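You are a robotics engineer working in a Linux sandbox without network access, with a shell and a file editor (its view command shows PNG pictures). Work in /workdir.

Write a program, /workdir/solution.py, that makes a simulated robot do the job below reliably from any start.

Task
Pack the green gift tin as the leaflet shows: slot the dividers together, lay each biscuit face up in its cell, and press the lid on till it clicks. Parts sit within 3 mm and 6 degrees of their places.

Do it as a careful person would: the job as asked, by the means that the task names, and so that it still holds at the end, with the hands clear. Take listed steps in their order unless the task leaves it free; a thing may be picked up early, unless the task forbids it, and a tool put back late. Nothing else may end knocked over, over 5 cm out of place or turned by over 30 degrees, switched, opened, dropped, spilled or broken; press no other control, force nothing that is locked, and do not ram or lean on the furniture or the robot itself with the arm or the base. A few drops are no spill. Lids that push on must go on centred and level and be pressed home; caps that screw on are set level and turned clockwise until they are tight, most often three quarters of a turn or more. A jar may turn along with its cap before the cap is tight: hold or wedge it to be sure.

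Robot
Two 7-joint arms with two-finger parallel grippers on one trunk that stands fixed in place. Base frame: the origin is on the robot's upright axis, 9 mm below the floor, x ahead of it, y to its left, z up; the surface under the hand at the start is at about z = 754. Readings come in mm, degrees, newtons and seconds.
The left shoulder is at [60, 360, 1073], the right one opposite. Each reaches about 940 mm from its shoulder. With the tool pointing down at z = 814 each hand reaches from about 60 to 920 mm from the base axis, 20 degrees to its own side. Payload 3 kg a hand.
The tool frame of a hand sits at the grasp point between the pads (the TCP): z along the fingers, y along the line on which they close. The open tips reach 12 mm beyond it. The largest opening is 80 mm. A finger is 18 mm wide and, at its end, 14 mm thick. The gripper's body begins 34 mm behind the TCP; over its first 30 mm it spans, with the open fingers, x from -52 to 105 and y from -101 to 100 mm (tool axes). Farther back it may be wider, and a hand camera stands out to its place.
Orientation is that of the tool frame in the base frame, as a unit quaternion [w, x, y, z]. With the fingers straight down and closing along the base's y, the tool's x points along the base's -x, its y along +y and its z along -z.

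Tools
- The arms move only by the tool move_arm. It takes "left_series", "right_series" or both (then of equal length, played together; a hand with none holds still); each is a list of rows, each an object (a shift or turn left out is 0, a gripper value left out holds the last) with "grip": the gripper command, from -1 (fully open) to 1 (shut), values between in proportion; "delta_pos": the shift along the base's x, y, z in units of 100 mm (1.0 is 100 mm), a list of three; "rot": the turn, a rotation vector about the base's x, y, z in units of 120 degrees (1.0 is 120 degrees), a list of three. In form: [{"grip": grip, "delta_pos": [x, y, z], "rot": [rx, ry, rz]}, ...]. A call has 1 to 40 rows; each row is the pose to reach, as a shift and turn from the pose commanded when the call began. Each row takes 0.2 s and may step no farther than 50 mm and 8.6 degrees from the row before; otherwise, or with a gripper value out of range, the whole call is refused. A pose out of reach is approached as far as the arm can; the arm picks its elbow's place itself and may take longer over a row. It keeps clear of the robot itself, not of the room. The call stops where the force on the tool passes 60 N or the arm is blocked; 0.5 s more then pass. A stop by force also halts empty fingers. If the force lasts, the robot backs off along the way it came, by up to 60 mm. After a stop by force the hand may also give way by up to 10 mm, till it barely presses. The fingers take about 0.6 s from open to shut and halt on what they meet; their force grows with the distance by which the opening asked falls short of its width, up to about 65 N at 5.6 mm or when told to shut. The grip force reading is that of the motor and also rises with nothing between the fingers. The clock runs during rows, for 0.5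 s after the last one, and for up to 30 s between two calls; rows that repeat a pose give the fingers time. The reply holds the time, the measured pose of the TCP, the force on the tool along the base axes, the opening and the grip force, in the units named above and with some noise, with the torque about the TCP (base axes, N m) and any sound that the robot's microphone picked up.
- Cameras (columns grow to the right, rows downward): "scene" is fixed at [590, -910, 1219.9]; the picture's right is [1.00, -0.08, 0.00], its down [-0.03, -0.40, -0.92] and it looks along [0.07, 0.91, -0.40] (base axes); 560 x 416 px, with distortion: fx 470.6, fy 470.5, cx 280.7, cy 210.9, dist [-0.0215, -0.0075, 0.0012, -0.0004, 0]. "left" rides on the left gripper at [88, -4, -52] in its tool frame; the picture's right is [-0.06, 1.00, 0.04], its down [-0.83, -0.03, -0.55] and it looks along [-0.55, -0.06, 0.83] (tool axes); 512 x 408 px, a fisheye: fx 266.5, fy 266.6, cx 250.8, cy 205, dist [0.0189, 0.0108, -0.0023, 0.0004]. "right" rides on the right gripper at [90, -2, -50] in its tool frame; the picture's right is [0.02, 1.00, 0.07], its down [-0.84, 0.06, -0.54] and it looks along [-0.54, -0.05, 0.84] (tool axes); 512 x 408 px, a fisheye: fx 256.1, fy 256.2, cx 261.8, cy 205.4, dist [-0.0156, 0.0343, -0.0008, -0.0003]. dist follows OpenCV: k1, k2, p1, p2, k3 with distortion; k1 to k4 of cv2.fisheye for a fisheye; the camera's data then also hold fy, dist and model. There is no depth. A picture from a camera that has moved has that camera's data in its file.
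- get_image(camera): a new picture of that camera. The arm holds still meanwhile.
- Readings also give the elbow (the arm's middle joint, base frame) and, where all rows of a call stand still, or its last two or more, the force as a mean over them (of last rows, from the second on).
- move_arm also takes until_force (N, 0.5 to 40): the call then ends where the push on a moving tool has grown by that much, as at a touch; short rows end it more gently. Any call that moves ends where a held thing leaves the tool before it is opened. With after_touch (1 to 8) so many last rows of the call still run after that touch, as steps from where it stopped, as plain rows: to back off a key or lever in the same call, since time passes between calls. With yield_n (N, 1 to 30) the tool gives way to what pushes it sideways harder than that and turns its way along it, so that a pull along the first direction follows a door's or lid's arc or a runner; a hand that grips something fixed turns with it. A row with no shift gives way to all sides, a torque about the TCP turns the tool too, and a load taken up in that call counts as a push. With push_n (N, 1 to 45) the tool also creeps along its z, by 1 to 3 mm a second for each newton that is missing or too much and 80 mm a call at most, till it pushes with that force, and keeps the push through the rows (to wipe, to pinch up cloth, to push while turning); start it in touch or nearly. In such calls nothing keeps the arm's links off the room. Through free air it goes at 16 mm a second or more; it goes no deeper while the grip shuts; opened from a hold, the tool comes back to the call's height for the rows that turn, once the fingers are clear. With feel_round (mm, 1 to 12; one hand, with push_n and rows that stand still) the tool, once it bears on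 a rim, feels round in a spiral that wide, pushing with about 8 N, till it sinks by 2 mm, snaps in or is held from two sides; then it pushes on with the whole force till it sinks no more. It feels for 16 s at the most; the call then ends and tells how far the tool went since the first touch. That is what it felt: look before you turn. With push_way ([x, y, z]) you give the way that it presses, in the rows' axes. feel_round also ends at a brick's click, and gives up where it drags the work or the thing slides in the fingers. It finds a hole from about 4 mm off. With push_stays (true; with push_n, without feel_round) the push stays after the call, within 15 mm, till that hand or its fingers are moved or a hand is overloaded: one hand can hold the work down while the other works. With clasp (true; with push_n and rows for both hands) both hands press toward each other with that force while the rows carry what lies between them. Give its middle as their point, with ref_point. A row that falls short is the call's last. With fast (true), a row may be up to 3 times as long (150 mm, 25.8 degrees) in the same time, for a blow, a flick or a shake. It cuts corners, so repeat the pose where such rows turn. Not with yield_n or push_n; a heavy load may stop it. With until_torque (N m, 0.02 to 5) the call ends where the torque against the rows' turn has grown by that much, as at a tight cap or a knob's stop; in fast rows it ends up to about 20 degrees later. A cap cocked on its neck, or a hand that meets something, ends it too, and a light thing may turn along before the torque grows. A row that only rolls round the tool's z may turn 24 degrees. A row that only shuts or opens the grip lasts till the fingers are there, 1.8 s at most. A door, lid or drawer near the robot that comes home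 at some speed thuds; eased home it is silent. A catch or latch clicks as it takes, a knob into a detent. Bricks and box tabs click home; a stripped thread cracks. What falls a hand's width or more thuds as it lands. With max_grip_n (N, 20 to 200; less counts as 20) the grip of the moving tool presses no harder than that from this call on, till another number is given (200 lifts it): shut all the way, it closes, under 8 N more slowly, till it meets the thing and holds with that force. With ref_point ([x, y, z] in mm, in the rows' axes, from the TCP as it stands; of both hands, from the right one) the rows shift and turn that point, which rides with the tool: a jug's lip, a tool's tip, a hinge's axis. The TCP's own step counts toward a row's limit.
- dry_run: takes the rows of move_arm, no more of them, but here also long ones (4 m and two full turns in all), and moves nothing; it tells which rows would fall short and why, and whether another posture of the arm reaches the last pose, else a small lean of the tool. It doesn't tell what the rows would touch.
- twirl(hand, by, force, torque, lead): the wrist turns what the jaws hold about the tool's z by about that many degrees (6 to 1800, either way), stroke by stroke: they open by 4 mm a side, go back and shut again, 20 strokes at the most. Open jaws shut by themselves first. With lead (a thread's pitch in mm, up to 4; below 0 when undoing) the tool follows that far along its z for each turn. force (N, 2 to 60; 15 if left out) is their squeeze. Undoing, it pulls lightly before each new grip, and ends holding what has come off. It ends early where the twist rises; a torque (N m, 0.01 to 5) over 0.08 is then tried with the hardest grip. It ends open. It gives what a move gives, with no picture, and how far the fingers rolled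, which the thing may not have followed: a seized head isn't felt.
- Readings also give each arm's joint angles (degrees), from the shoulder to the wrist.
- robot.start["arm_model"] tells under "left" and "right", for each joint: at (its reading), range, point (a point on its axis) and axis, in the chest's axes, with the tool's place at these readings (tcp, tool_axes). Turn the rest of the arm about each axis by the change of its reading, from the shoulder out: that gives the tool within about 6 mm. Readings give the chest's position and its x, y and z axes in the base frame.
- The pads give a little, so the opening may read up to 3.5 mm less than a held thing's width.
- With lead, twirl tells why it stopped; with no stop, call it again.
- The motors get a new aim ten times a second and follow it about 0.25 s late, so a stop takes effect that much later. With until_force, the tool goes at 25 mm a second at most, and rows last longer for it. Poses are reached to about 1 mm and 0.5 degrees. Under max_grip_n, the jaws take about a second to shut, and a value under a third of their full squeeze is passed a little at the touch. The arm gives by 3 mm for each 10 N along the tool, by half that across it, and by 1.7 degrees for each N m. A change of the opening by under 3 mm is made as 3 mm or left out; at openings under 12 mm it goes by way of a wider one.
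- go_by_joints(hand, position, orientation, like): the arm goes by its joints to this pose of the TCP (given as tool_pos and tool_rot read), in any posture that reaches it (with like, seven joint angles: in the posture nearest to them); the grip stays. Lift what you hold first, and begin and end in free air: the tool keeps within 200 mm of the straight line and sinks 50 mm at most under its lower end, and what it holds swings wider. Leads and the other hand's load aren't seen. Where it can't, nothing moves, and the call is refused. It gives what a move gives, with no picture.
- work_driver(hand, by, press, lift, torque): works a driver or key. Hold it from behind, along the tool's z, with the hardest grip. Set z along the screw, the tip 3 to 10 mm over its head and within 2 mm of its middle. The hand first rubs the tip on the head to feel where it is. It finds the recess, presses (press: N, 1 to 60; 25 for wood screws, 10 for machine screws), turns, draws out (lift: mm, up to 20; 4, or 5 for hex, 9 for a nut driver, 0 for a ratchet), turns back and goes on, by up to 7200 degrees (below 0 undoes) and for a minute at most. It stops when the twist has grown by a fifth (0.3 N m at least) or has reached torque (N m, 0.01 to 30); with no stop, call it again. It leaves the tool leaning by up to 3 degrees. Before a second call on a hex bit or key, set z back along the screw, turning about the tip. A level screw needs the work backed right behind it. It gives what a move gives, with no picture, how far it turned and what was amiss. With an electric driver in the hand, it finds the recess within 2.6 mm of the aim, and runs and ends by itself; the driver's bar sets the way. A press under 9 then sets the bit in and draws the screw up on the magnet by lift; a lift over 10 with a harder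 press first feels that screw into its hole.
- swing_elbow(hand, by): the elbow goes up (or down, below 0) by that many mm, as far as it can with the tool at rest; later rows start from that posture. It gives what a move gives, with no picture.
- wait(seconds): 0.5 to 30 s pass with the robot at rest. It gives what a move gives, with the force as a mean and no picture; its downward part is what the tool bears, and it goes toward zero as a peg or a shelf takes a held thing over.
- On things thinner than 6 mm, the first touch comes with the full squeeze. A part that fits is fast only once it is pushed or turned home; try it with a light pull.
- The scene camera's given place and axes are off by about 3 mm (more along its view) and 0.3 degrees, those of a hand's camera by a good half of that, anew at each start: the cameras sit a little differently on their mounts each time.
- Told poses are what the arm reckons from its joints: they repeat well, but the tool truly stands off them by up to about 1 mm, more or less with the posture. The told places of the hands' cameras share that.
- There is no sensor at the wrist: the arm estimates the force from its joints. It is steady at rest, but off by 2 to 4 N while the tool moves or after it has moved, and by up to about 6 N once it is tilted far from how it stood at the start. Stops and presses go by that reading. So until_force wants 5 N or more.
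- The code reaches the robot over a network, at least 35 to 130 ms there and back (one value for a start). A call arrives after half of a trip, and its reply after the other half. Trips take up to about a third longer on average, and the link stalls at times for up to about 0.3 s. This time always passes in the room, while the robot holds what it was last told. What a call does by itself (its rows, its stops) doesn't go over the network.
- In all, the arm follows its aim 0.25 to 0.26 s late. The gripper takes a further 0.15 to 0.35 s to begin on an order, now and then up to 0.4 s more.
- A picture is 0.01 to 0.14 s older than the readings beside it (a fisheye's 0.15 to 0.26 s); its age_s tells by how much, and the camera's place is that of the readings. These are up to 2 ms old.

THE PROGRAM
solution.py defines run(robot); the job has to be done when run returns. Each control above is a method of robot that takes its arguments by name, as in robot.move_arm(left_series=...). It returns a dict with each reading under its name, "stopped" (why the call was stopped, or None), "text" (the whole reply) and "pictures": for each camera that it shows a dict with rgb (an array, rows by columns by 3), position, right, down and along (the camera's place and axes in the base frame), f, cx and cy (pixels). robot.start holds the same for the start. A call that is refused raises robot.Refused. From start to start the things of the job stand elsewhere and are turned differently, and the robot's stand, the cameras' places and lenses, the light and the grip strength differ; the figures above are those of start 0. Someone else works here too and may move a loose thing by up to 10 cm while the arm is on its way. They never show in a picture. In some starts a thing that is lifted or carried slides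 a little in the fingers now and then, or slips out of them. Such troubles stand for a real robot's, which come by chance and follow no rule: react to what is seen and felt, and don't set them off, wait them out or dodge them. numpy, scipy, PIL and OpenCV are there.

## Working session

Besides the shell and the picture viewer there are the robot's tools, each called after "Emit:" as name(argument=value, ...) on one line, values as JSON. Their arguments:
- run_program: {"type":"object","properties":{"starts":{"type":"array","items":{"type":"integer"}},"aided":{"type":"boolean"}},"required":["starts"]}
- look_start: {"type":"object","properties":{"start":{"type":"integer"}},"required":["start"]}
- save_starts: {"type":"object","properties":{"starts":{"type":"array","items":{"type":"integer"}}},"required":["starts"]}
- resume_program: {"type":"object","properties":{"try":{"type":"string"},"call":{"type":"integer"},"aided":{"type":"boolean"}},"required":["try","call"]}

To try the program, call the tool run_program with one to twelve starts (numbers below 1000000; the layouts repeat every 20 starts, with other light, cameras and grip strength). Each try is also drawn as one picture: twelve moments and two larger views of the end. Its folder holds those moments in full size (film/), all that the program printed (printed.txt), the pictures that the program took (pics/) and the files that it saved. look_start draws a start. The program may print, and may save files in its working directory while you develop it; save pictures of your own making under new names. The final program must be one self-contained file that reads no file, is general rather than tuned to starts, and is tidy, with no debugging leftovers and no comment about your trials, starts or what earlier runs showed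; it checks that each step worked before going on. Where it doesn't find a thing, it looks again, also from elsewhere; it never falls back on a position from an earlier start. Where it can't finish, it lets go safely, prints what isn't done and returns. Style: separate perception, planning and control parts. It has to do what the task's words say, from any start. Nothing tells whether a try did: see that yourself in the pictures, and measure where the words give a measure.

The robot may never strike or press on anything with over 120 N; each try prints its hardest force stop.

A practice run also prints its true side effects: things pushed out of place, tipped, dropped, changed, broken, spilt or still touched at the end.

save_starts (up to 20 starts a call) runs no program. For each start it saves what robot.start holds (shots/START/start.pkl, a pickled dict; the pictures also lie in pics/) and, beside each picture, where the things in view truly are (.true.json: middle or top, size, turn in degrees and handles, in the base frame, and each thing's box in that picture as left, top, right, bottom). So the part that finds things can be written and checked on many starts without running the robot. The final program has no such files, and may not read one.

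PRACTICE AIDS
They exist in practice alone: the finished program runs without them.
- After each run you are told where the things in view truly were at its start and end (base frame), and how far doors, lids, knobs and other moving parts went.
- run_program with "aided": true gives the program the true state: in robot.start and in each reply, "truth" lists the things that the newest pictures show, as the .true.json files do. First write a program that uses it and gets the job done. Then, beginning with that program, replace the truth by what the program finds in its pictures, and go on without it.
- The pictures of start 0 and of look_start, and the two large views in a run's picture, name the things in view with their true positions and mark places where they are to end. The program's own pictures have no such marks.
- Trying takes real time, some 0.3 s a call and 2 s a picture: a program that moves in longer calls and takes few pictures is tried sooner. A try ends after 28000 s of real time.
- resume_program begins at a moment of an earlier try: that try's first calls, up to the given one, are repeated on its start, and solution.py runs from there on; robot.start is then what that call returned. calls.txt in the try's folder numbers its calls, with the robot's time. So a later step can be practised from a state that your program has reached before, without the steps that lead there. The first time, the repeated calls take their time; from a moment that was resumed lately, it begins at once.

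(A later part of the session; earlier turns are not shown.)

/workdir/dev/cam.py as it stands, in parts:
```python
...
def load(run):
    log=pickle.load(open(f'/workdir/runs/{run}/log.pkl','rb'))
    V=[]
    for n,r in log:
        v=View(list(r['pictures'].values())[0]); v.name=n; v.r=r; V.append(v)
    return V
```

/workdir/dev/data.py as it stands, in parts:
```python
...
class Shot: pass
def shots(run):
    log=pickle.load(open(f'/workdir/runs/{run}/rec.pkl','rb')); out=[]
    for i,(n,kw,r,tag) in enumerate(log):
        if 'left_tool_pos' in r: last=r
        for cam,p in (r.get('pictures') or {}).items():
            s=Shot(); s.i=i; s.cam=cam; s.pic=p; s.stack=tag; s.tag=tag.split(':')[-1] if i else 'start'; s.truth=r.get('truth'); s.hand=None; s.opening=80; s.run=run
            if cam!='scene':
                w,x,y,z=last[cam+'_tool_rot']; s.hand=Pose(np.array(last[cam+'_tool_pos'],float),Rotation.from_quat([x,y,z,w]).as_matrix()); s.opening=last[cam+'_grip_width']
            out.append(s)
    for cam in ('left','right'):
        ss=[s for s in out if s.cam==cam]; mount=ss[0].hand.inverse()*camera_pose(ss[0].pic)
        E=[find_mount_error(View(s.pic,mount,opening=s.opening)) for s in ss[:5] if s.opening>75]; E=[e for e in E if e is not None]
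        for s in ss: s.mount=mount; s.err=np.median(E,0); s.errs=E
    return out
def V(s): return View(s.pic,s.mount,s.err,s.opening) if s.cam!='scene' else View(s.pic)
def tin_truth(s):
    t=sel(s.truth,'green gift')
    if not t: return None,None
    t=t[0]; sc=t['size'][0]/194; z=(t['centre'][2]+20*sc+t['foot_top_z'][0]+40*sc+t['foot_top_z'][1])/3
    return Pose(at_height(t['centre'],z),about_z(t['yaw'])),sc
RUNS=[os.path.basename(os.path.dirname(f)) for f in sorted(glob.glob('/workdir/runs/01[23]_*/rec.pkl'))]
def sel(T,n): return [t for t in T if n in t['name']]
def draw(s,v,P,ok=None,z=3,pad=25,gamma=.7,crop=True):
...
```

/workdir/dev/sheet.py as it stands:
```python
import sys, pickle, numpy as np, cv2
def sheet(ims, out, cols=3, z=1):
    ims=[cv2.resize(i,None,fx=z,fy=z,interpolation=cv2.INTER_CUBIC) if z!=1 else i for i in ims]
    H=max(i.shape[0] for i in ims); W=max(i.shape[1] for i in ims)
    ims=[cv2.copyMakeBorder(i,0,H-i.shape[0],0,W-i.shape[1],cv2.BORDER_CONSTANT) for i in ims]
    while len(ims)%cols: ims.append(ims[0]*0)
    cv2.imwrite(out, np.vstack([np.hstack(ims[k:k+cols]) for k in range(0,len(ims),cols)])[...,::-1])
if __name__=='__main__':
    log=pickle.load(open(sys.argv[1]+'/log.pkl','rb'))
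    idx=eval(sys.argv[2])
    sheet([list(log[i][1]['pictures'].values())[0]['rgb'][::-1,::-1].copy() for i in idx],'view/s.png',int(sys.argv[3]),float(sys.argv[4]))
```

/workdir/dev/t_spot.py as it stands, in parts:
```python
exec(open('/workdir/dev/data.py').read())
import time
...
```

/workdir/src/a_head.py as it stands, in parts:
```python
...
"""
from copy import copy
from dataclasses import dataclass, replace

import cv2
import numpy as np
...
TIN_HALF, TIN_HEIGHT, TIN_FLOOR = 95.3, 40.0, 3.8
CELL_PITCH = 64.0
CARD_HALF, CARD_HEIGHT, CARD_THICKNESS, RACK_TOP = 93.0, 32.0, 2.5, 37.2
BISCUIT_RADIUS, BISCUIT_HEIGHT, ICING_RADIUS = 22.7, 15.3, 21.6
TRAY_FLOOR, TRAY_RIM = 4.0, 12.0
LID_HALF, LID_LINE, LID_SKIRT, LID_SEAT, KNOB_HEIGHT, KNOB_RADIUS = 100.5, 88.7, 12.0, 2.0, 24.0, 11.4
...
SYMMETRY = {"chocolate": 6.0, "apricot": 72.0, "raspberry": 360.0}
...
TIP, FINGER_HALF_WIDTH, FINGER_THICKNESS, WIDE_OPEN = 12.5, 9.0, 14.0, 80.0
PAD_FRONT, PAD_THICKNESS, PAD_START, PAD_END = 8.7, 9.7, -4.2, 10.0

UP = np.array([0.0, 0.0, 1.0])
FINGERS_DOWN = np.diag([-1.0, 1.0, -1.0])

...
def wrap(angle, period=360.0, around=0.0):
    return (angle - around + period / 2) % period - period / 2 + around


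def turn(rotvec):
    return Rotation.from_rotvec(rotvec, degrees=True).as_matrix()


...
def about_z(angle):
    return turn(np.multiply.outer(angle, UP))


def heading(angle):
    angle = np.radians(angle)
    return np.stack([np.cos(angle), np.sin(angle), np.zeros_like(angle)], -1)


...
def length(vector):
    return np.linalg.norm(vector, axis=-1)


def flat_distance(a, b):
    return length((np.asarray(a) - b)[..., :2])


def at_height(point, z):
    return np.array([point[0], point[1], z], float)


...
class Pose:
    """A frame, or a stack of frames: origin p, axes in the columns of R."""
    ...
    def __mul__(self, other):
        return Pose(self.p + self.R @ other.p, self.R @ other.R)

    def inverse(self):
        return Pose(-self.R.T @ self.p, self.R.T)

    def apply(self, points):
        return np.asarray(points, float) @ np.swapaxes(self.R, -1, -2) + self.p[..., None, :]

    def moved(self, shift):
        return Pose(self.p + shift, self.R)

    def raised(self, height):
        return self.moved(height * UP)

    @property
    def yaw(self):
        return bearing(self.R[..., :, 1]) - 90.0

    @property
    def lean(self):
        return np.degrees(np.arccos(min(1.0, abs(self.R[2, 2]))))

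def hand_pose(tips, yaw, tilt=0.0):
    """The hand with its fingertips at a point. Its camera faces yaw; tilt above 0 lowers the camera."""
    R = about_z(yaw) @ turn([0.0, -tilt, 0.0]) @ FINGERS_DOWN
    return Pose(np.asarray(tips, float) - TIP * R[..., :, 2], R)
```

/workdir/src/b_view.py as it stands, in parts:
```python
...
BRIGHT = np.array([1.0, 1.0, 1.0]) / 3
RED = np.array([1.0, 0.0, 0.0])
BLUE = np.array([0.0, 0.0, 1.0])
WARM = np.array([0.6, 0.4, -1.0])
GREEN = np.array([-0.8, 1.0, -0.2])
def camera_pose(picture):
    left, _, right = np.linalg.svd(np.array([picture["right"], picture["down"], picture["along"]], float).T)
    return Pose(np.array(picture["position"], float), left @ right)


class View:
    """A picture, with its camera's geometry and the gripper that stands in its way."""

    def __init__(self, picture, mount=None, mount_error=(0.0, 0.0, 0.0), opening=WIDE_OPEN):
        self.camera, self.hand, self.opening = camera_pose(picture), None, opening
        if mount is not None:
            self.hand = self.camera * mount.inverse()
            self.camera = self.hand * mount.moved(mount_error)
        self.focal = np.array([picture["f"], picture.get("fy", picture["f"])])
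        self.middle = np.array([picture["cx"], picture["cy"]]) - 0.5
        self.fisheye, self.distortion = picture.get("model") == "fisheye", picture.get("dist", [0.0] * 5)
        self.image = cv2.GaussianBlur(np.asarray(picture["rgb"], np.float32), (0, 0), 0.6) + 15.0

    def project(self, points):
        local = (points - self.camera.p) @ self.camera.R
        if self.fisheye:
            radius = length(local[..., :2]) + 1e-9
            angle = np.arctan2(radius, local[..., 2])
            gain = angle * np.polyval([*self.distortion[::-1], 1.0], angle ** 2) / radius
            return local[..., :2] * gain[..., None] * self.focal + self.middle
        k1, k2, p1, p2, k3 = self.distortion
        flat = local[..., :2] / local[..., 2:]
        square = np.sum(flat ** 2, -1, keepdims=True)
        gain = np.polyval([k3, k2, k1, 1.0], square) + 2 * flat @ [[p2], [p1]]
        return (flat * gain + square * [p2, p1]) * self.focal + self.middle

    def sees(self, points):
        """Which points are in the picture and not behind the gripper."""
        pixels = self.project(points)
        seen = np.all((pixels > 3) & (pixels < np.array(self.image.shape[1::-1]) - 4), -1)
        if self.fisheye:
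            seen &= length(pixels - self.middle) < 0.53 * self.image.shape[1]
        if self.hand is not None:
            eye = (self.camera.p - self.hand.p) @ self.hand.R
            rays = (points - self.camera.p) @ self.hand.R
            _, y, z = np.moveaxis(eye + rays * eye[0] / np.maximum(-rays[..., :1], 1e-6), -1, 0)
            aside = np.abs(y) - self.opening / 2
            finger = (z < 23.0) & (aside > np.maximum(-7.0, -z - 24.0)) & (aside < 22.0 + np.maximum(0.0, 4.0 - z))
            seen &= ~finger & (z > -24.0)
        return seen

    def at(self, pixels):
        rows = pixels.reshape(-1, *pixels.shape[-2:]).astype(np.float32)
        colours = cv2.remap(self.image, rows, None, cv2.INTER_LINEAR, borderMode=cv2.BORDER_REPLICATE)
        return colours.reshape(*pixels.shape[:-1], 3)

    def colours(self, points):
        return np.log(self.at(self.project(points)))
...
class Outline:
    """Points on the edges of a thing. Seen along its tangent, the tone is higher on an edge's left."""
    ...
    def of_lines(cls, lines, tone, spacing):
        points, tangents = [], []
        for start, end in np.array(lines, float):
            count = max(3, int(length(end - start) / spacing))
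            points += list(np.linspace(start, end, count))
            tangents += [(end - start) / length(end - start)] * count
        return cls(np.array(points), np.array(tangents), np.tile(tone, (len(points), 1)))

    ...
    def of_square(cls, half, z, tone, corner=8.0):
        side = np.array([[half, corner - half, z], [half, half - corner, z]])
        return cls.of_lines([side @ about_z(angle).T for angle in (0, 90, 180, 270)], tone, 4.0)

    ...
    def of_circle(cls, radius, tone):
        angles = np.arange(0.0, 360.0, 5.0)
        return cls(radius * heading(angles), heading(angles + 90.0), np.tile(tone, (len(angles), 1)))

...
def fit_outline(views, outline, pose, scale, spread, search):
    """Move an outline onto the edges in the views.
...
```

```bash
cd /workdir && grep -h SHORT runs/01[23]*/notes.txt | cut -c1-200; mkdir -p old && cp -r src old/src1 && python3 - <<'E'
import re
p='/workdir/src/a_head.py'; s=open(p).read()
s=s.replace("from dataclasses import dataclass, replace\n","from dataclasses import dataclass\nfrom functools import partial\n")
s=s.replace("return Pose(self.p + self.R @ other.p, self.R @ other.R)","return Pose(self.p + other.p @ self.R.T, self.R @ other.R)\n\n    def __getitem__(self, index):\n        return Pose(self.p[index], self.R[index])")
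s=s.replace("""        return self.moved(height * UP)
""","""        return self.moved(height * UP)

    def spun(self, angle):
        return Pose(self.p, self.R @ about_z(angle))

    def levelled(self):
        return Pose(self.p, about_z(self.yaw))
""")
s=s.replace("R = about_z(yaw) @ turn([0.0, -tilt, 0.0]) @ FINGERS_DOWN","R = about_z(yaw) @ turn(np.multiply.outer(tilt, [0.0, -1.0, 0.0])) @ FINGERS_DOWN")
s=s.replace('''def hand_pose(''','''def outside_square(points, pose, half):
    """How far points lie outside a level square round pose; below 0 within it."""
    return np.abs(((points - pose.p) @ pose.R)[..., :2]).max(-1) - half


def hand_pose(''')
s=s.replace("UP = np.array","ROUGH_TABLE_HEIGHT = 748.0\nUP = np.array")
open(p,'w').write(s.rstrip()+'\n\n')
E
cat > src/b_w_things.py <<'E'


def find_mount_error(view):
    """How far a hand's camera sits from its told place, by how it sees the finger pads; None if unclear."""
    x, y = PAD_FRONT, view.opening / 2 + PAD_THICKNESS
    pad = np.array([[[x, y, PAD_END - 1], [x, y, PAD_START + 3]], [[x - 3, y, PAD_START], [2 - x, y, PAD_START]],
                    [[x, y - 6, PAD_END], [x, y - 2, PAD_END]]])
    bare = copy(view)
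    bare.hand = None
    fit = fit_outline([bare], Outline.of_lines([*pad, *(pad[:, ::-1] * [1, -1, 1])], BRIGHT, 1.0),
                      view.hand, 1.0, [3, 3, 3, 0, 0, 0, 0], 7.0)
    return (view.hand.p - fit.pose.p) @ view.hand.R if fit.support > 0.85 else None


def level_grid(middle, half, step, yaw=0.0):
    """A level square of points round middle, whose first index runs along yaw."""
    offsets = np.arange(-half, half + step / 2, step)
    return middle + offsets[:, None, None] * heading(yaw) + offsets[:, None] * heading(yaw + 90.0)


def peaks_of(score, least, apart):
    return zip(*np.nonzero((score > least) & (score == ndimage.maximum_filter(score, apart))))


def distinct(candidates, apart):
    """The poses of (score, pose) pairs, the best first, without those near a better one."""
    kept = []
    for _, pose in sorted(candidates, key=lambda pair: -pair[0]):
        if all(flat_distance(pose.p, other.p) > apart for other in kept):
            kept.append(pose)
    return kept


def best_fit(fits, least):
    return max((fit for fit in fits if fit and fit.support > least), key=lambda fit: fit.support, default=None)


def spot_squares(view, z, tones, halves, step=3.0):
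    """Rough poses of level squares at height z, into which one of the tones rises."""
    candidates = []
    for yaw in np.arange(0.0, 90.0, 3.0):
        grid = level_grid(view.aim_at(z), 390.0, step, yaw)
        image, seen = view.colours(grid) @ np.transpose(tones), view.sees(grid)
        sides = []
        for axis in (0, 1):
            slope = ndimage.gaussian_filter(image, (1, 1, 0), order=(1 - axis, axis, 0))
            for sign in (1, -1):
                evidence = np.tanh((sign * slope).max(-1).clip(0) ** 2 / 0.04 ** 2) * seen
                side = ndimage.uniform_filter1d(evidence, int(1.8 * min(halves) / step) | 1, 1 - axis)
                sides.append((side, sign, axis))
        for half in np.unique(np.round(halves / step)).astype(int):
            around = np.array([np.roll(side, sign * half, axis) for side, sign, axis in sides])
            score = (around.mean(0) + around.min(0)) / 2
            candidates += [(score[at], Pose(grid[at], about_z(yaw))) for at in peaks_of(score, 0.25, 15)]
    return distinct(candidates, 12.0)[:6]


# The tin. Its frame is at the middle of its rim.

TIN_RIM = Outline.of_square(TIN_HALF, -1.4, np.array([0.8, -0.4, 0.6]))


def spot_tin(view, z, scales):
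    """The open tin, taking its rim to be at height z; or None."""
    squares = [pose for pose in spot_squares(view, z, [BLUE - RED, BLUE / 2], TIN_HALF * np.array(scales))
               if np.median(view.colours(level_grid(pose.p, 60.0, 5.0)) @ GREEN) < 0.25]
    return best_fit([fit_outline([view], TIN_RIM, pose, scale, [4, 4, 0, 0, 0, 2, 2], 6.0)
                     for pose in squares for scale in scales], 0.6)


def measure_tin(views, rough):
    """The tin's pose and scale from several views, given how it appears in the first; or None."""
    guesses = [views[0].slide(rough.pose, rough.pose.p[2] + rise) for rise in np.arange(-21.0, 22.0, 7.0)]
    return best_fit([fit_outline(views, TIN_RIM, pose, share * rough.scale, [5, 5, 8, 0, 0, 3, 4], 6.0)
                     for pose, share in guesses], 0.7)


def track_tin(view, pose, scale):
    """The tin, if it stands within a few mm of pose and two sides that meet are seen; or None."""
    fit = fit_outline([view], TIN_RIM, pose, scale, [3, 3, 1, 0, 0, 2, 0], 5.0)
    sides = fit.matched.reshape(2, 2, -1).sum((0, 2))
    return fit if fit.support > 0.55 and sides.min() > 12 else None


# The lid. Its frame is at the middle of its top, under the knob.

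LID_BORDER = Outline.of_square(LID_LINE + 1.3, 0.0, RED)
LID_INNER_BORDER = Outline.of_square(LID_LINE - 1.3, 0.0, -RED)


def fit_lid(views, pose, scale, search):
    """The lid near pose, by the gold line round its top; or None."""
    fit = fit_outline(views, LID_BORDER, pose, scale, [8, 8, 10, 4, 4, 4, 0], search)
    fit = fit_outline(views, LID_BORDER + LID_INNER_BORDER, fit.pose, scale, [3, 3, 3, 3, 3, 3, 0], 1.5)
    return best_fit([fit], 0.55)


def spot_lid(view, z, scale):
    squares = spot_squares(view, z, [GREEN / 3], LID_HALF * scale * np.array([0.97, 1.0, 1.03, 1.06]))
    return best_fit([fit_lid([view], pose, scale, 12.0) for pose in squares], 0.6)


# The dividers. A card's frame is at the middle of its top edge, with x along it.

CARD_SIDE = np.array([[[5 - CARD_HALF, -CARD_THICKNESS / 2, 0.0], [CARD_HALF - 5, -CARD_THICKNESS / 2, 0.0]]])
CARD_ENDS = np.array([[[CARD_HALF, -0.6, -4.5], [CARD_HALF, 0.6, -4.5]],
                      [[-CARD_HALF, 0.6, -4.5], [-CARD_HALF, -0.6, -4.5]]])
CARD_TONE = np.array([1.1, 0.2, -1.0])


def spot_cards(view, z, scale, step=2.0):
    """Rough poses of upright cards whose tops are at height z, the clearest first."""
    candidates, run = [], int(2 * CARD_HALF * scale / step) | 1
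    for yaw in np.arange(0.0, 90.0, 2.0):
        grid = level_grid(view.aim_at(z), 330.0, step, yaw)
        image, seen = ndimage.gaussian_filter(view.colours(grid) @ WARM, 0.7), view.sees(grid)
        for axis in (0, 1):
            ridge = image - np.maximum(np.roll(image, 6, 1 - axis), np.roll(image, -6, 1 - axis))
            stripe = ndimage.uniform_filter1d(np.tanh(ridge.clip(0) / 0.15) * seen, run, axis, mode="constant")
            beyond = [np.roll(ndimage.uniform_filter1d(image, 5, axis), k * (run // 2 + 3), axis) for k in (1, -1)]
            ends = ndimage.uniform_filter1d(image, run, axis) - np.maximum(*beyond)
            score = stripe * np.tanh(ends / 0.25)
            candidates += [(score[at], Pose(grid[at], about_z(yaw + 90.0 * axis))) for at in peaks_of(score, 0.2, 9)]
    return distinct(candidates, 22.0)


def fit_card(view, pose, scale, spread, search):
    """The card near pose, by its ends and those edges of its top that stand out in this view; or None."""
    aside = (view.camera.p - pose.p) @ pose.R[:, 1]
    sides = [CARD_SIDE * [sign, sign, 1] for sign in (1, -1) if sign * aside > -20.0]
    outline = Outline.of_lines(np.vstack([CARD_ENDS, *sides]), CARD_TONE, 4.0)
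    return best_fit([fit_outline([view], outline, pose, scale, spread, search)], 0.6)


def slot_mouths(view, pose, scale):
    """How much the top edge of a card fades where slots would open into it."""
    along = CELL_PITCH / 2 * np.array([[-1.0], [1.0]]) + np.arange(-14.0, 14.1, 0.5)
    tone = view.colours(pose.apply(scale * along[..., None] * [1, 0, 0] - 0.5 * UP)) @ CARD_TONE
    tone = ndimage.uniform_filter1d(tone, 5, 1)
    return np.mean(np.median(tone, 1) - tone[:, 22:-22].min(1))


# The biscuits. A biscuit's frame is at the middle of its face, with the motif upright along y.

@dataclass
class Biscuit:
    kind: str
    pose: Pose


def motif_points(kind, count=60):
    """The edge of the window in a biscuit's face, anticlockwise."""
    angles = np.arange(count) * 360.0 / count + 180.0 / count
    if kind == "chocolate":
        return 8.6 * heading(angles)
    if kind == "apricot":
        off_point = np.radians(np.abs(wrap(angles - 90.0, 72.0)))
        return (5.9 / np.cos(off_point - np.radians(61.0)))[:, None] * heading(angles)
    radii = np.interp(np.abs(wrap(angles - 90.0)), [0, 12, 25, 42, 60, 75, 90, 110, 135, 160, 180],
                      [6.0, 9.0, 10.9, 11.9, 11.6, 10.6, 9.0, 7.6, 7.2, 8.1, 10.4])
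    return radii[:, None] * heading(angles)


def icing_outline(kind):
    return Outline.of_circle(ICING_RADIUS, 0.4 * BLUE - RED if kind == "chocolate" else BLUE)


def window_outline(kind):
    points = motif_points(kind)
    tangents = np.roll(points, -1, 0) - np.roll(points, 1, 0)
    return Outline(points, tangents / length(tangents)[:, None], -icing_outline(kind).tones[:len(points)])


def read_face(view, pose, scale):
    """The kind of the biscuit whose face is about at pose, and the face turned to its motif."""
    window = motif_points("chocolate")
    radii = np.arange(1.0, 19.0)
    colours = view.colours(pose.apply(scale * radii[:, None, None] * window / length(window)[:, None]))
    colours -= np.median(colours[radii > 13.5], (0, 1))
    red, green, blue = np.median(colours[radii < 5.5], (0, 1))
    if blue > -0.3 and red + blue > -0.3:
        return Biscuit("chocolate", pose)
    kind = "apricot" if green - blue > -0.15 * blue else "raspberry"
    opening = np.clip(colours[radii < 14.5, :, 2] / (0.5 * blue), 0, 1).sum(0)
    shape = length(motif_points(kind))
    harmonics = np.fft.rfft(opening) * np.conj(np.fft.rfft(shape)) * (np.arange(len(shape) // 2 + 1) > 1)
    return Biscuit(kind, pose.spun(wrap(np.argmax(np.fft.irfft(harmonics, 360)), SYMMETRY[kind])))


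def fit_face(views, biscuit, scale, spread, search):
    """The biscuit, moved onto the edges of its icing and its window; None if they aren't there."""
    window = window_outline(biscuit.kind)
    fit = fit_outline(views, window + icing_outline(biscuit.kind), biscuit.pose, scale, spread, search)
    inner = slice(len(window.points))
    clear = fit.support > 0.65 and fit.matched[inner].sum() > 0.45 * fit.seen[inner].sum()
    return Biscuit(biscuit.kind, fit.pose) if clear else None


def find_biscuit(views, pose, scale, search):
    """Whichever biscuit lies face up within search mm of pose, or None. Several views also give its height."""
    free = 3.0 * (len(views) > 1)
    icing = icing_outline(read_face(views[-1], pose, scale).kind)
    pose = fit_outline(views, icing, pose, scale, [search, search, free, 0, 0, 0, 0], search).pose
    return fit_face(views, read_face(views[-1], pose, scale), scale, [1, 1, free, free, free, 5, 0], 1.5)


def spot_faces(view, middle, scale, half, step=1.5):
    """Rough places of rings of icing at the height of middle, the clearest first."""
    grid = level_grid(middle, half + 30.0, step)
    image = ndimage.gaussian_filter(view.colours(grid), (1.2, 1.2, 0))

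    def ring(radius):
        shifts = np.round(radius * scale / step * heading(np.arange(0.0, 360.0, 30.0))).astype(int)
        return np.array([np.roll(image, shift[:2], (0, 1)) for shift in shifts])

    icing = ring(16.0)
    colour = icing.mean(0)
    score = (np.minimum(length(image - colour), 1.5 * np.sort(length(ring(28.0) - colour), 0)[2:8].mean(0))
             - 1.5 * length(icing - colour).mean(0)) * view.sees(grid) * (flat_distance(grid, middle) < half)
    return distinct([(score[at], Pose(grid[at], np.eye(3))) for at in peaks_of(score, 0.15, 9)], 25.0)


def biscuit_at(view, pose, scale, within):
    """The biscuit whose face is level with pose and within that many mm of it, or None."""
    places = spot_faces(view, pose.p, scale, within)
    return find_biscuit([view], Pose(places[0].p, pose.R), scale, 3.0) if places else None


def spot_biscuits(views, table, scale):
    """The biscuits on the table, the tray or the tin. Two views tell them from those that the leaflet shows."""
    found, heights = [], table + scale * np.arange(12.0, 62.0, 2.0)
    for view in views:
        for place in spot_faces(view, view.aim_at(table + (TRAY_FLOOR + BISCUIT_HEIGHT) * scale), scale, 330.0)[:25]:
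            poses = [view.slide(place, z)[0] for z in heights]
            patches = np.array([level_grid(pose.p, 16.0, 2.0) for pose in poses])
            pose = poses[np.std(views[0].colours(patches) - views[1].colours(patches), (1, 2)).sum(1).argmin()]
            new = all(flat_distance(pose.p, biscuit.pose.p) > 15.0 for biscuit in found)
            if new and all(each.sees(pose.p) for each in views):
                found += filter(None, [find_biscuit(views, pose, scale, 3.0)])
    return found


def spot_tray_rim(view, biscuits, table, scale):
    """Points of the tray's dark rim where it runs near biscuits."""
    middles = np.array([at_height(biscuit.pose.p, table + TRAY_RIM * scale) for biscuit in biscuits])
    rings = np.multiply.outer(np.arange(30.0, 50.0, 5.0), heading(np.arange(0.0, 360.0, 10.0)))
    points = (middles[:, None, None] + rings).reshape(-1, 3)
    points = points[view.sees(points) & (flat_distance(points[:, None], middles).min(1) > 29.0)]
    shade = view.colours(points) @ BRIGHT
    return points[shade < np.median(shade) - 0.55]
E
python3 - <<'E'
p='/workdir/src/b_view.py'; s=open(p).read()
a=s.index('class View:'); b=s.index('    def at(self, pixels)')
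s=s[:a]+'''class View:
    """A picture of a hand's camera, with its geometry and the gripper that stands in its way."""

    def __init__(self, picture, mount, opening, mount_error=(0.0, 0.0, 0.0)):
        self.hand, self.opening = camera_pose(picture) * mount.inverse(), opening
        self.camera = self.hand * mount.moved(mount_error)
        self.focal = np.array([picture["f"], picture["fy"]])
        self.middle = np.array([picture["cx"], picture["cy"]]) - 0.5
        self.distortion = [*picture["dist"][::-1], 1.0]
        self.image = cv2.GaussianBlur(np.asarray(picture["rgb"], np.float32), (0, 0), 0.6) + 15.0

    def project(self, points):
        local = (points - self.camera.p) @ self.camera.R
        radius = length(local[..., :2]) + 1e-9
        angle = np.arctan2(radius, local[..., 2])
        gain = angle * np.polyval(self.distortion, angle ** 2) / radius
        return local[..., :2] * gain[..., None] * self.focal + self.middle

    def sees(self, points):
        """Which points are in the picture and not behind the gripper."""
        pixels = self.project(points)
        inside = np.all((pixels > 3) & (pixels < np.array(self.image.shape[1::-1]) - 4), -1)
        inside &= length(pixels - self.middle) < 0.53 * self.image.shape[1]
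        eye = (self.camera.p - self.hand.p) @ self.hand.R
        rays = (points - self.camera.p) @ self.hand.R
        _, y, z = np.moveaxis(eye + rays * eye[0] / np.maximum(-rays[..., :1], 1e-6), -1, 0)
        aside = np.abs(y) - self.opening / 2
        finger = (z < 23.0) & (aside > np.maximum(-7.0, -z - 24.0)) & (aside < 22.0 + np.maximum(0.0, 4.0 - z))
        return inside & ~finger & (z > -24.0)

    def slide(self, pose, z):
        """The pose slid along its line of sight to height z, and the factor by which its distance grew."""
        share = (z - self.camera.p[2]) / (pose.p[2] - self.camera.p[2])
        return Pose(self.camera.p + share * (pose.p - self.camera.p), pose.R), share

    def aim_at(self, z):
        """The point at height z in the middle of what the gripper leaves of the picture."""
        return self.slide(self.camera.moved(self.hand.R @ CLEAR_SIGHT), z)[0].p

'''+s[b:]
open(p,'w').write(s)
p='/workdir/src/a_head.py'; s=open(p).read()
s=s.replace("PAD_START, PAD_END = 8.7, 9.7, -4.2, 10.0\n","PAD_START, PAD_END = 8.7, 9.7, -4.2, 10.0\nCLEAR_SLANT = 19.0\nCLEAR_SIGHT = np.array([-np.sin(np.radians(CLEAR_SLANT)), 0.0, np.cos(np.radians(CLEAR_SLANT))])\n")
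open(p,'w').write(s)
p='/workdir/dev/data.py'; s=open(p).read()
s=s.replace("View(s.pic,s.mount,s.err,s.opening) if s.cam!='scene' else View(s.pic)","View(s.pic,s.mount,s.opening,s.err)")
s=s.replace("            s=Shot();","            if cam=='scene': continue\n            s=Shot();")
open(p,'w').write(s)
E
cat > dev/t_cards.py <<'E'
exec(open('/workdir/dev/data.py').read())
rng=np.random.default_rng(0); res={}; M={0:[],180:[]}; TT={}
for run in RUNS:
    S=shots(run); T,sc=[tin_truth(s) for s in S if s.tag=='tin'][0]; z0=T.p[2]-40*sc
    for k,s in enumerate(S):
        if s.tag in ('card_over','card_done','b_over','b_done','full','nudged','tin2'):
            T,_=tin_truth(s); f=track_tin(V(s),T*Pose(rng.uniform(-2,2,3)*[1,1,.3],about_z(rng.uniform(-1,1))),sc)
            if f is None: print('no tin',run,s.i,s.tag)
            else: e=T.inverse()*f.pose; TT.setdefault(s.tag,[]).append([*(f.pose.p-T.p),wrap(e.yaw),f.support])
        if s.tag not in ('card_side','card_hover'): continue
        ref=S[k+1].hand.p if s.tag=='card_side' else s.hand.p
        t=min(sel(s.truth,'card div'),key=lambda t:length(t['centre']-ref))
        P=Pose(np.array(t['centre'])+16*sc*UP,about_z(wrap(t['yaw'],180,s.hand.yaw-(90 if s.tag=='card_side' else 0))))
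        v=V(s); Q=P*Pose(rng.uniform(-4,4,3)*[s.tag=='card_side',1,0],about_z(rng.uniform(-1,1)))
        f=fit_card(v,Q,sc,[5*(s.tag=='card_side'),5,0,0,0,2,0],8.)
        if f is None: print('none',run,s.i); continue
        e=P.inverse()*f.pose
        res.setdefault(s.tag,[]).append([*e.p[:2],wrap(e.yaw),f.support,f.matched[:3].sum(),f.matched[3:6].sum()])
        if s.tag=='card_side': M[round(t['tilt']/180)*180].append(slot_mouths(v,f.pose,sc))
for R in (res,TT):
  for k,r in R.items(): print(k,len(r),'mean',np.mean(r,0),'sd',np.std(r,0),'min',np.min(r,0),'max',np.max(r,0))
for k in M: print(k,np.sort(M[k]))
E
python3 dev/t_cards.py
```

```text
[261] SHORT right [ -6.1  -51.1   18.67] [34.4, 35.9, -7.7, 106.0, 7.2, 38.6, -2.7] stopped in row 8 (right hand): the held thing left the tool; the commanded pose is now the measured one
[253] SHORT right [ 111.38 -467.62   16.7 ] [25.1, 32.6, -16.0, 112.7, 14.1, 36.6, -13.5] stopped in row 4 (right hand): the held thing left the tool; the commanded pose is now the measured one
[19] SHORT right [-0.27 -9.27  1.38] [39.0, 4.8, 7.6, 132.8, -2.3, 28.0, 3.9] None
[19] SHORT right [-11.32 -23.55   3.63] [23.2, 21.1, 7.7, 110.8, -0.7, 34.4, -8.4] None
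[188] SHORT right [ -2.49  -0.09 -11.38] [43.3, 56.0, 0.5, 68.4, 0.9, 55.9, 4.2] None
[251] SHORT left [-1.35  1.14 -6.68] [10.8, 48.1, 14.9, 84.2, -13.7, 50.0, -3.9] None
[64] SHORT left [-0.55 -0.53  4.09] [37.0, 39.6, -0.9, 98.8, 0.6, 41.7, 24.2] stopped in row 16 (left hand): the held thing left the tool; the commanded pose is now the measured one
[184] SHORT right [-2.91 -1.86 -8.17] [24.1, 58.3, 1.0, 65.2, -3.1, 47.5, 4.8] None
[292] SHORT right [ -4.19  -2.12 -13.36] [38.9, 29.3, -7.7, 115.3, 5.0, 37.9, 32.9] None
[194] SHORT right [ -1.98   1.72 -10.23] [41.1, 58.6, 4.3, 64.5, -2.5, 57.5, 0.4] None
[194] SHORT right [-2.   -0.45 -4.08] [45.3, 59.3, -0.6, 65.0, 0.9, 37.8, 0.7] None
[338] SHORT left [ -6.5    2.1  -16.19] [6.7, 40.9, 11.1, 96.2, -7.8, 44.8, -1.0] None
[281] SHORT right [ -3.62   2.61 -13.35] [20.1, 44.0, 3.1, 91.7, -0.9, 44.5, 4.8] NoneTraceback (most recent call last):
  File "/workdir/dev/t_cards.py", line 4, in <module>
    S=shots(run); T,sc=[tin_truth(s) for s in S if s.tag=='tin'][0]; z0=T.p[2]-40*sc
  File "<string>", line 19, in shots
  File "/workdir/src/b_w_things.py", line 10, in find_mount_error
    fit = fit_outline([bare], Outline.of_lines([*pad, *(pad[:, ::-1] * [1, -1, 1])], BRIGHT, 1.0),
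                      view.hand, 1.0, [3, 3, 3, 0, 0, 0, 0], 7.0)
  File "/workdir/src/b_view.py", line 157, in fit_outline
    seen = np.array([view.sees(points) for view in views])
                     ~~~~~~~~~^^^^^^^^
  File "/workdir/src/b_view.py", line 44, in sees
    eye = (self.camera.p - self.hand.p) @ self.hand.R
                           ^^^^^^^^^^^
AttributeError: 'NoneType' object has no attribute 'p'
```

```bash
cd /workdir && python3 - <<'E'
p='/workdir/src/b_view.py'; s=open(p).read()
s=s.replace('''    def sees(self, points):
        """Which points are in the picture and not behind the gripper."""
        pixels = self.project(points)
        inside = np.all((pixels > 3) & (pixels < np.array(self.image.shape[1::-1]) - 4), -1)
        inside &= length(pixels - self.middle) < 0.53 * self.image.shape[1]
''','''    def frames(self, points):
        pixels = self.project(points)
        inside = np.all((pixels > 3) & (pixels < np.array(self.image.shape[1::-1]) - 4), -1)
        return inside & (length(pixels - self.middle) < 0.53 * self.image.shape[1])

    def sees(self, points):
        """Which points are in the picture and not behind the gripper."""
''').replace("return inside & ~finger","return self.frames(points) & ~finger")
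s=s.replace("spread, search):\n    \"\"\"Move an outline","spread, search, visible=View.sees):\n    \"\"\"Move an outline").replace("[view.sees(points) for view in views]","[visible(view, points) for view in views]")
open(p,'w').write(s)
p='/workdir/src/b_w_things.py'; s=open(p).read()
s=s.replace("    bare = copy(view)\n    bare.hand = None\n","").replace("fit_outline([bare]","fit_outline([view]").replace("0, 0, 0, 0], 7.0)","0, 0, 0, 0], 7.0, View.frames)")
open(p,'w').write(s)
p='/workdir/src/a_head.py'; s=open(p).read().replace("from copy import copy\n",""); open(p,'w').write(s)
E
python3 dev/t_cards.py; python3 - <<'E'
import pickle,glob
for f in sorted(glob.glob('/workdir/runs/01[23]_*/rec.pkl')):
    for i,(n,kw,r,tag) in enumerate(pickle.load(open(f,'rb'))):
        for k in r:
            if 'reach' in k: print(f[-11:-8],i,k[:5],str(r[k])[:170])
E
```

```text
no tin 012_start104 193 b_over
no tin 012_start107 175 b_over
no tin 012_start109 210 b_over
no tin 013_start111 189 b_over
no tin 013_start115 190 b_over
no tin 013_start119 198 b_over
card_side 64 mean [ 0.06 -0.47 -0.1   0.92  2.11  1.66] sd [1.03 0.59 0.33 0.04 1.31 1.46] min [-2.33 -2.79 -0.71  0.88  0.    0.  ] max [1.98 0.48 0.68 1.   3.   3.  ]
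card_hover 64 mean [-0.    0.08 -0.03  0.88  0.    1.23] sd [0.02 0.49 0.3  0.08 0.   1.38] min [-0.06 -1.43 -0.52  0.69  0.    0.  ] max [0.05 1.32 0.5  0.99 0.   3.  ]
tin2 3 mean [ 0.11  0.39 -0.37  0.17  0.97] sd [0.1  0.74 0.68 0.16 0.04] min [-0.03 -0.4  -1.33 -0.06  0.91] max [0.2  1.39 0.22 0.28 1.  ]
card_over 63 mean [0.12 0.14 0.32 0.02 0.97] sd [0.59 0.78 0.79 0.26 0.05] min [-1.02 -1.65 -2.1  -0.69  0.7 ] max [1.63 1.83 2.46 0.48 1.  ]
card_done 62 mean [-0.08  0.4  -0.35  0.07  0.97] sd [0.57 0.73 0.83 0.23 0.05] min [-1.96 -1.11 -2.29 -0.5   0.71] max [1.05 2.35 2.04 0.57 1.  ]
b_over 115 mean [-0.12  0.32  0.17  0.06  0.89] sd [0.66 0.72 0.76 0.28 0.07] min [-1.89 -1.7  -1.47 -0.63  0.61] max [1.39 1.97 2.64 0.64 1.  ]
b_done 121 mean [-0.28  0.16 -0.63  0.08  0.97] sd [0.7  0.72 0.83 0.26 0.05] min [-2.52 -1.43 -2.89 -0.48  0.74] max [1.47 2.27 1.52 0.59 1.  ]
nudged 38 mean [-0.04  0.45 -0.23  0.14  0.94] sd [0.67 0.6  0.61 0.25 0.09] min [-1.11 -0.81 -1.17 -0.43  0.68] max [1.28 1.4  1.58 0.65 1.  ]
full 7 mean [-0.36  0.5  -0.42 -0.02  0.9 ] sd [0.57 0.89 0.54 0.24 0.15] min [-1.37 -0.97 -1.33 -0.3   0.58] max [0.27 1.61 0.23 0.44 1.  ]
0 [0.39 0.39 0.4  0.41 0.42 0.42 0.42 0.45 0.45 0.46 0.46 0.47 0.47 0.48 0.48 0.49 0.49 0.5  0.5  0.5  0.5  0.51 0.51 0.51 0.51 0.52 0.53 0.54 0.55 0.61 0.62 0.62 0.64 0.65 0.66]
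180 [0.   0.   0.   0.   0.   0.01 0.01 0.01 0.01 0.01 0.01 0.01 0.01 0.01 0.01 0.01 0.01 0.01 0.01 0.01 0.01 0.01 0.02 0.02 0.02 0.02 0.02 0.03 0.04]
105 45 left  row 1 (row 1: the arm would meet the other arm; short by 4.0 mm and 0.0 degrees)
105 46 left  row 1 (row 1: the arm would meet the other arm; short by 4.0 mm and 0.0 degrees)
105 47 left  row 1 (row 1: the arm would meet the other arm; short by 4.0 mm and 0.0 degrees)
105 48 left  row 1 (row 1: the arm would meet the other arm; short by 4.0 mm and 0.0 degrees)
105 49 left  row 1 (row 1: the arm would meet the other arm; short by 4.0 mm and 0.0 degrees)
105 50 left  row 1 (row 1: the arm would meet the other arm; short by 4.0 mm and 0.0 degrees)
105 51 left  row 1 (row 1: the arm would meet the other arm; short by 4.0 mm and 0.0 degrees)
105 52 left  row 1 (row 1: the arm would meet the other arm; short by 4.0 mm and 0.0 degrees)
105 53 left  row 1 (row 1: the arm would meet the other arm; short by 4.0 mm and 0.0 degrees)
105 54 left  row 1 (row 1: the arm would meet the other arm; short by 4.0 mm and 0.0 degrees)
105 55 left  row 1 (row 1: the arm would meet the other arm; short by 4.0 mm and 0.0 degrees)
105 56 left  row 1 (row 1: the arm would meet the other arm; short by 4.0 mm and 0.0 degrees)
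105 57 left  row 1 (row 1: the arm would meet the other arm; short by 4.0 mm and 0.0 degrees)
105 58 left  row 1 (row 1: the arm would meet the other arm; short by 4.0 mm and 0.0 degrees)
105 59 left  row 1 (row 1: the arm would meet the other arm; short by 4.0 mm and 0.0 degrees)
105 60 left  row 1 (row 1: the arm would meet the other arm; short by 4.0 mm and 0.0 degrees)
105 61 left  row 1 (row 1: the arm would meet the other arm; short by 4.0 mm and 0.0 degrees)
105 62 left  row 1 (row 1: the arm would meet the other arm; short by 4.0 mm and 0.0 degrees)
105 63 left  row 1 (row 1: the arm would meet the other arm; short by 4.0 mm and 0.0 degrees)
105 64 left  row 1 (row 1: the arm would meet the other arm; short by 4.0 mm and 0.0 degrees)
105 65 left  row 1 (row 1: the arm would meet the other arm; short by 4.0 mm and 0.0 degrees)
105 66 left  row 1 (row 1: the arm would meet the other arm; short by 4.0 mm and 0.0 degrees)
105 67 left  row 1 (row 1: the arm would meet the other arm; short by 4.0 mm and 0.0 degrees)
105 68 left  row 1 (row 1: the arm would meet the other arm; short by 4.0 mm and 0.0 degrees)
105 69 left  row 1 (row 1: the arm would meet the other arm; short by 4.0 mm and 0.0 degrees)
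105 70 left  row 1 (row 1: the arm would meet the other arm; short by 4.0 mm and 0.0 degrees)
105 71 left  row 1 (row 1: the arm would meet the other arm; short by 4.0 mm and 0.0 degrees)
105 72 left  row 1 (row 1: the arm would meet the other arm; short by 4.0 mm and 0.0 degrees)
105 73 left  row 1 (row 1: the arm would meet the other arm; short by 4.0 mm and 0.0 degrees)
105 74 left  row 1 (row 1: the arm would meet the other arm; short by 4.0 mm and 0.0 degrees)
105 75 left  row 1 (row 1: the arm would meet the other arm; short by 4.0 mm and 0.0 degrees)
105 76 left  row 1 (row 1: the arm would meet the other arm; short by 4.0 mm and 0.0 degrees)
105 77 left  row 1 (row 1: the arm would meet the other arm; short by 4.0 mm and 0.0 degrees)
105 78 left  row 1 (row 1: the arm would meet the other arm; short by 4.0 mm and 0.0 degrees)
105 79 left  row 1 (row 1: the arm would meet the other arm; short by 4.0 mm and 0.0 degrees)
105 80 left  row 1 (row 1: the arm would meet the other arm; short by 4.0 mm and 0.0 degrees)
105 81 left  row 1 (row 1: the arm would meet the other arm; short by 4.0 mm and 0.0 degrees)
105 82 left  row 1 (row 1: the arm would meet the other arm; short by 4.0 mm and 0.0 degrees)
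105 83 left  row 1 (row 1: the arm would meet the other arm; short by 4.0 mm and 0.0 degrees)
105 84 left  row 1 (row 1: the arm would meet the other arm; short by 4.0 mm and 0.0 degrees)
105 85 left  row 1 (row 1: the arm would meet the other arm; short by 4.0 mm and 0.0 degrees)
105 86 left  row 1 (row 1: the arm would meet the other arm; short by 4.0 mm and 0.0 degrees)
105 87 left  row 1 (row 1: the arm would meet the other arm; short by 4.0 mm and 0.0 degrees)
105 88 left  row 1 (row 1: the arm would meet the other arm; short by 4.0 mm and 0.0 degrees)
105 89 left  row 1 (row 1: the arm would meet the other arm; short by 4.0 mm and 0.0 degrees)
105 90 left  row 1 (row 1: the arm would meet the other arm; short by 4.0 mm and 0.0 degrees)
105 91 left  row 1 (row 1: the arm would meet the other arm; short by 4.0 mm and 0.0 degrees)
105 92 left  row 1 (row 1: the arm would meet the other arm; short by 4.0 mm and 0.0 degrees)
105 93 left  row 1 (row 1: the arm would meet the other arm; short by 4.0 mm and 0.0 degrees)
105 94 left  row 1 (row 1: the arm would meet the other arm; short by 4.0 mm and 0.0 degrees)
105 95 left  row 1 (row 1: the arm would meet the other arm; short by 4.0 mm and 0.0 degrees)
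105 96 left  row 1 (row 1: the arm would meet the other arm; short by 4.0 mm and 0.0 degrees)
105 97 left  row 1 (row 1: the arm would meet the other arm; short by 4.0 mm and 0.0 degrees)
105 98 left  row 1 (row 1: the arm would meet the other arm; short by 4.0 mm and 0.0 degrees)
105 99 left  row 1 (row 1: the arm would meet the other arm; short by 4.0 mm and 0.0 degrees)
105 100 left  row 1 (row 1: the arm would meet the other arm; short by 4.0 mm and 0.0 degrees)
105 101 left  row 1 (row 1: the arm would meet the other arm; short by 4.0 mm and 0.0 degrees)
105 102 left  row 1 (row 1: the arm would meet the other arm; short by 4.0 mm and 0.0 degrees)
105 103 left  row 1 (row 1: the arm would meet the other arm; short by 4.0 mm and 0.0 degrees)
105 104 left  row 1 (row 1: the arm would meet the other arm; short by 4.0 mm and 0.0 degrees)
105 105 left  row 1 (row 1: the arm would meet the other arm; short by 4.0 mm and 0.0 degrees)
105 106 left  row 1 (row 1: the arm would meet the other arm; short by 4.0 mm and 0.0 degrees)
105 107 left  row 1 (row 1: the arm would meet the other arm; short by 4.0 mm and 0.0 degrees)
105 108 left  row 1 (row 1: the arm would meet the other arm; short by 4.0 mm and 0.0 degrees)
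105 109 left  row 1 (row 1: the arm would meet the other arm; short by 4.0 mm and 0.0 degrees)
105 110 left  row 1 (row 1: the arm would meet the other arm; short by 4.0 mm and 0.0 degrees)
105 111 left  row 1 (row 1: the arm would meet the other arm; short by 4.0 mm and 0.0 degrees)
105 112 left  row 1 (row 1: the arm would meet the other arm; short by 4.0 mm and 0.0 degrees)
105 113 left  row 1 (row 1: the arm would meet the other arm; short by 4.0 mm and 0.0 degrees)
105 114 left  row 1 (row 1: the arm would meet the other arm; short by 4.0 mm and 0.0 degrees)
105 115 left  row 1 (row 1: the arm would meet the other arm; short by 4.0 mm and 0.0 degrees)
105 116 left  row 1 (row 1: the arm would meet the other arm; short by 4.0 mm and 0.0 degrees)
105 117 left  row 1 (row 1: the arm would meet the other arm; short by 4.0 mm and 0.0 degrees)
105 118 left  row 1 (row 1: the arm would meet the other arm; short by 4.0 mm and 0.0 degrees)
105 119 left  row 1 (row 1: the arm would meet the other arm; short by 4.0 mm and 0.0 degrees)
105 120 left  row 1 (row 1: the arm would meet the other arm; short by 4.0 mm and 0.0 degrees)
105 121 left  row 1 (row 1: the arm would meet the other arm; short by 4.0 mm and 0.0 degrees)
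105 122 left  row 1 (row 1: the arm would meet the other arm; short by 4.0 mm and 0.0 degrees)
105 123 left  row 1 (row 1: the arm would meet the other arm; short by 4.0 mm and 0.0 degrees)
105 124 left  row 1 (row 1: the arm would meet the other arm; short by 4.0 mm and 0.0 degrees)
107 19 right row 18 (row 18: the arm would meet the other arm; short by 9.0 mm and 1.0 degrees)
110 19 right row 17 (row 17: the arm would meet the other arm; short by 6.0 mm and 0.0 degrees)
```

```bash
cd /workdir && cat > /tmp/v8.py <<'E'
exec(open('/workdir/dev/data.py').read())
rng=np.random.default_rng(0); r=[]; ims=[]
for run in RUNS:
    S=shots(run); T,sc=[tin_truth(s) for s in S if s.tag=='tin'][0]
    for k,s in enumerate(S):
        if (run[-3:],s.i) in (('104',193),('107',175),('109',210),('111',189),('115',190),('119',198)):
            T,_=tin_truth(s); v=V(s); f=fit_outline([v], TIN_RIM, T, sc, [3, 3, 1, 0, 0, 2, 0], 5.0); print(f.support,f.seen.reshape(4,-1).sum(1),f.matched.reshape(4,-1).sum(1),f.pose.p-T.p)
            ims.append(draw(s,v,f.pose.apply(sc*TIN_RIM.points)[f.seen>0],f.matched[f.seen>0],z=1,crop=False))
        if s.tag!='card_side': continue
        t=min(sel(s.truth,'card div'),key=lambda t:length(t['centre']-S[k+1].hand.p))
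        P=Pose(np.array(t['centre'])+16*sc*UP,about_z(wrap(t['yaw'],180,s.hand.yaw-90)))
        f=fit_card(V(s),P*Pose(rng.uniform(-4,4,3)*[1,1,0],about_z(rng.uniform(-1,1))),sc,[5,5,0,0,0,2,3],8.)
        e=P.inverse()*f.pose; r.append([*e.p[:2],wrap(e.yaw),100*(f.scale/sc-1),f.matched[:3].sum(),f.matched[3:6].sum()])
print('mean',np.mean(r,0),'sd',np.std(r,0),'min',np.min(r,0),'max',np.max(r,0))
sheet(ims,'/workdir/view/a8.png',3)
E
python3 /tmp/v8.py
```

```text
0.4918032786885246 [24 42 32 24] [12  9 28 11] [ 0.13 -1.58 -1.47]
0.8666666666666667 [13 26  0 36] [ 3 26  0 36] [-4.29 -1.15  2.47]
0.8641975308641975 [ 0 30 23 28] [ 0 30 12 28] [-1.44  0.73  0.44]
0.7605633802816901 [ 0 14 22 35] [ 0 14  5 35] [ 0.53  0.27 -0.63]
0.776595744680851 [ 0 26 30 38] [ 0 26  9 38] [ 0.93 -0.19  0.52]
0.7553191489361702 [34 39  0 21] [11 39  0 21] [-0.06 -0.23  0.37]
mean [-0.12 -0.49 -0.1   0.93  2.86  2.98] sd [0.65 0.58 0.33 0.47 0.63 0.12] min [-1.82 -2.8  -0.7  -0.67  0.    2.  ] max [1.12 0.46 0.65 1.75 3.   3.  ]
```

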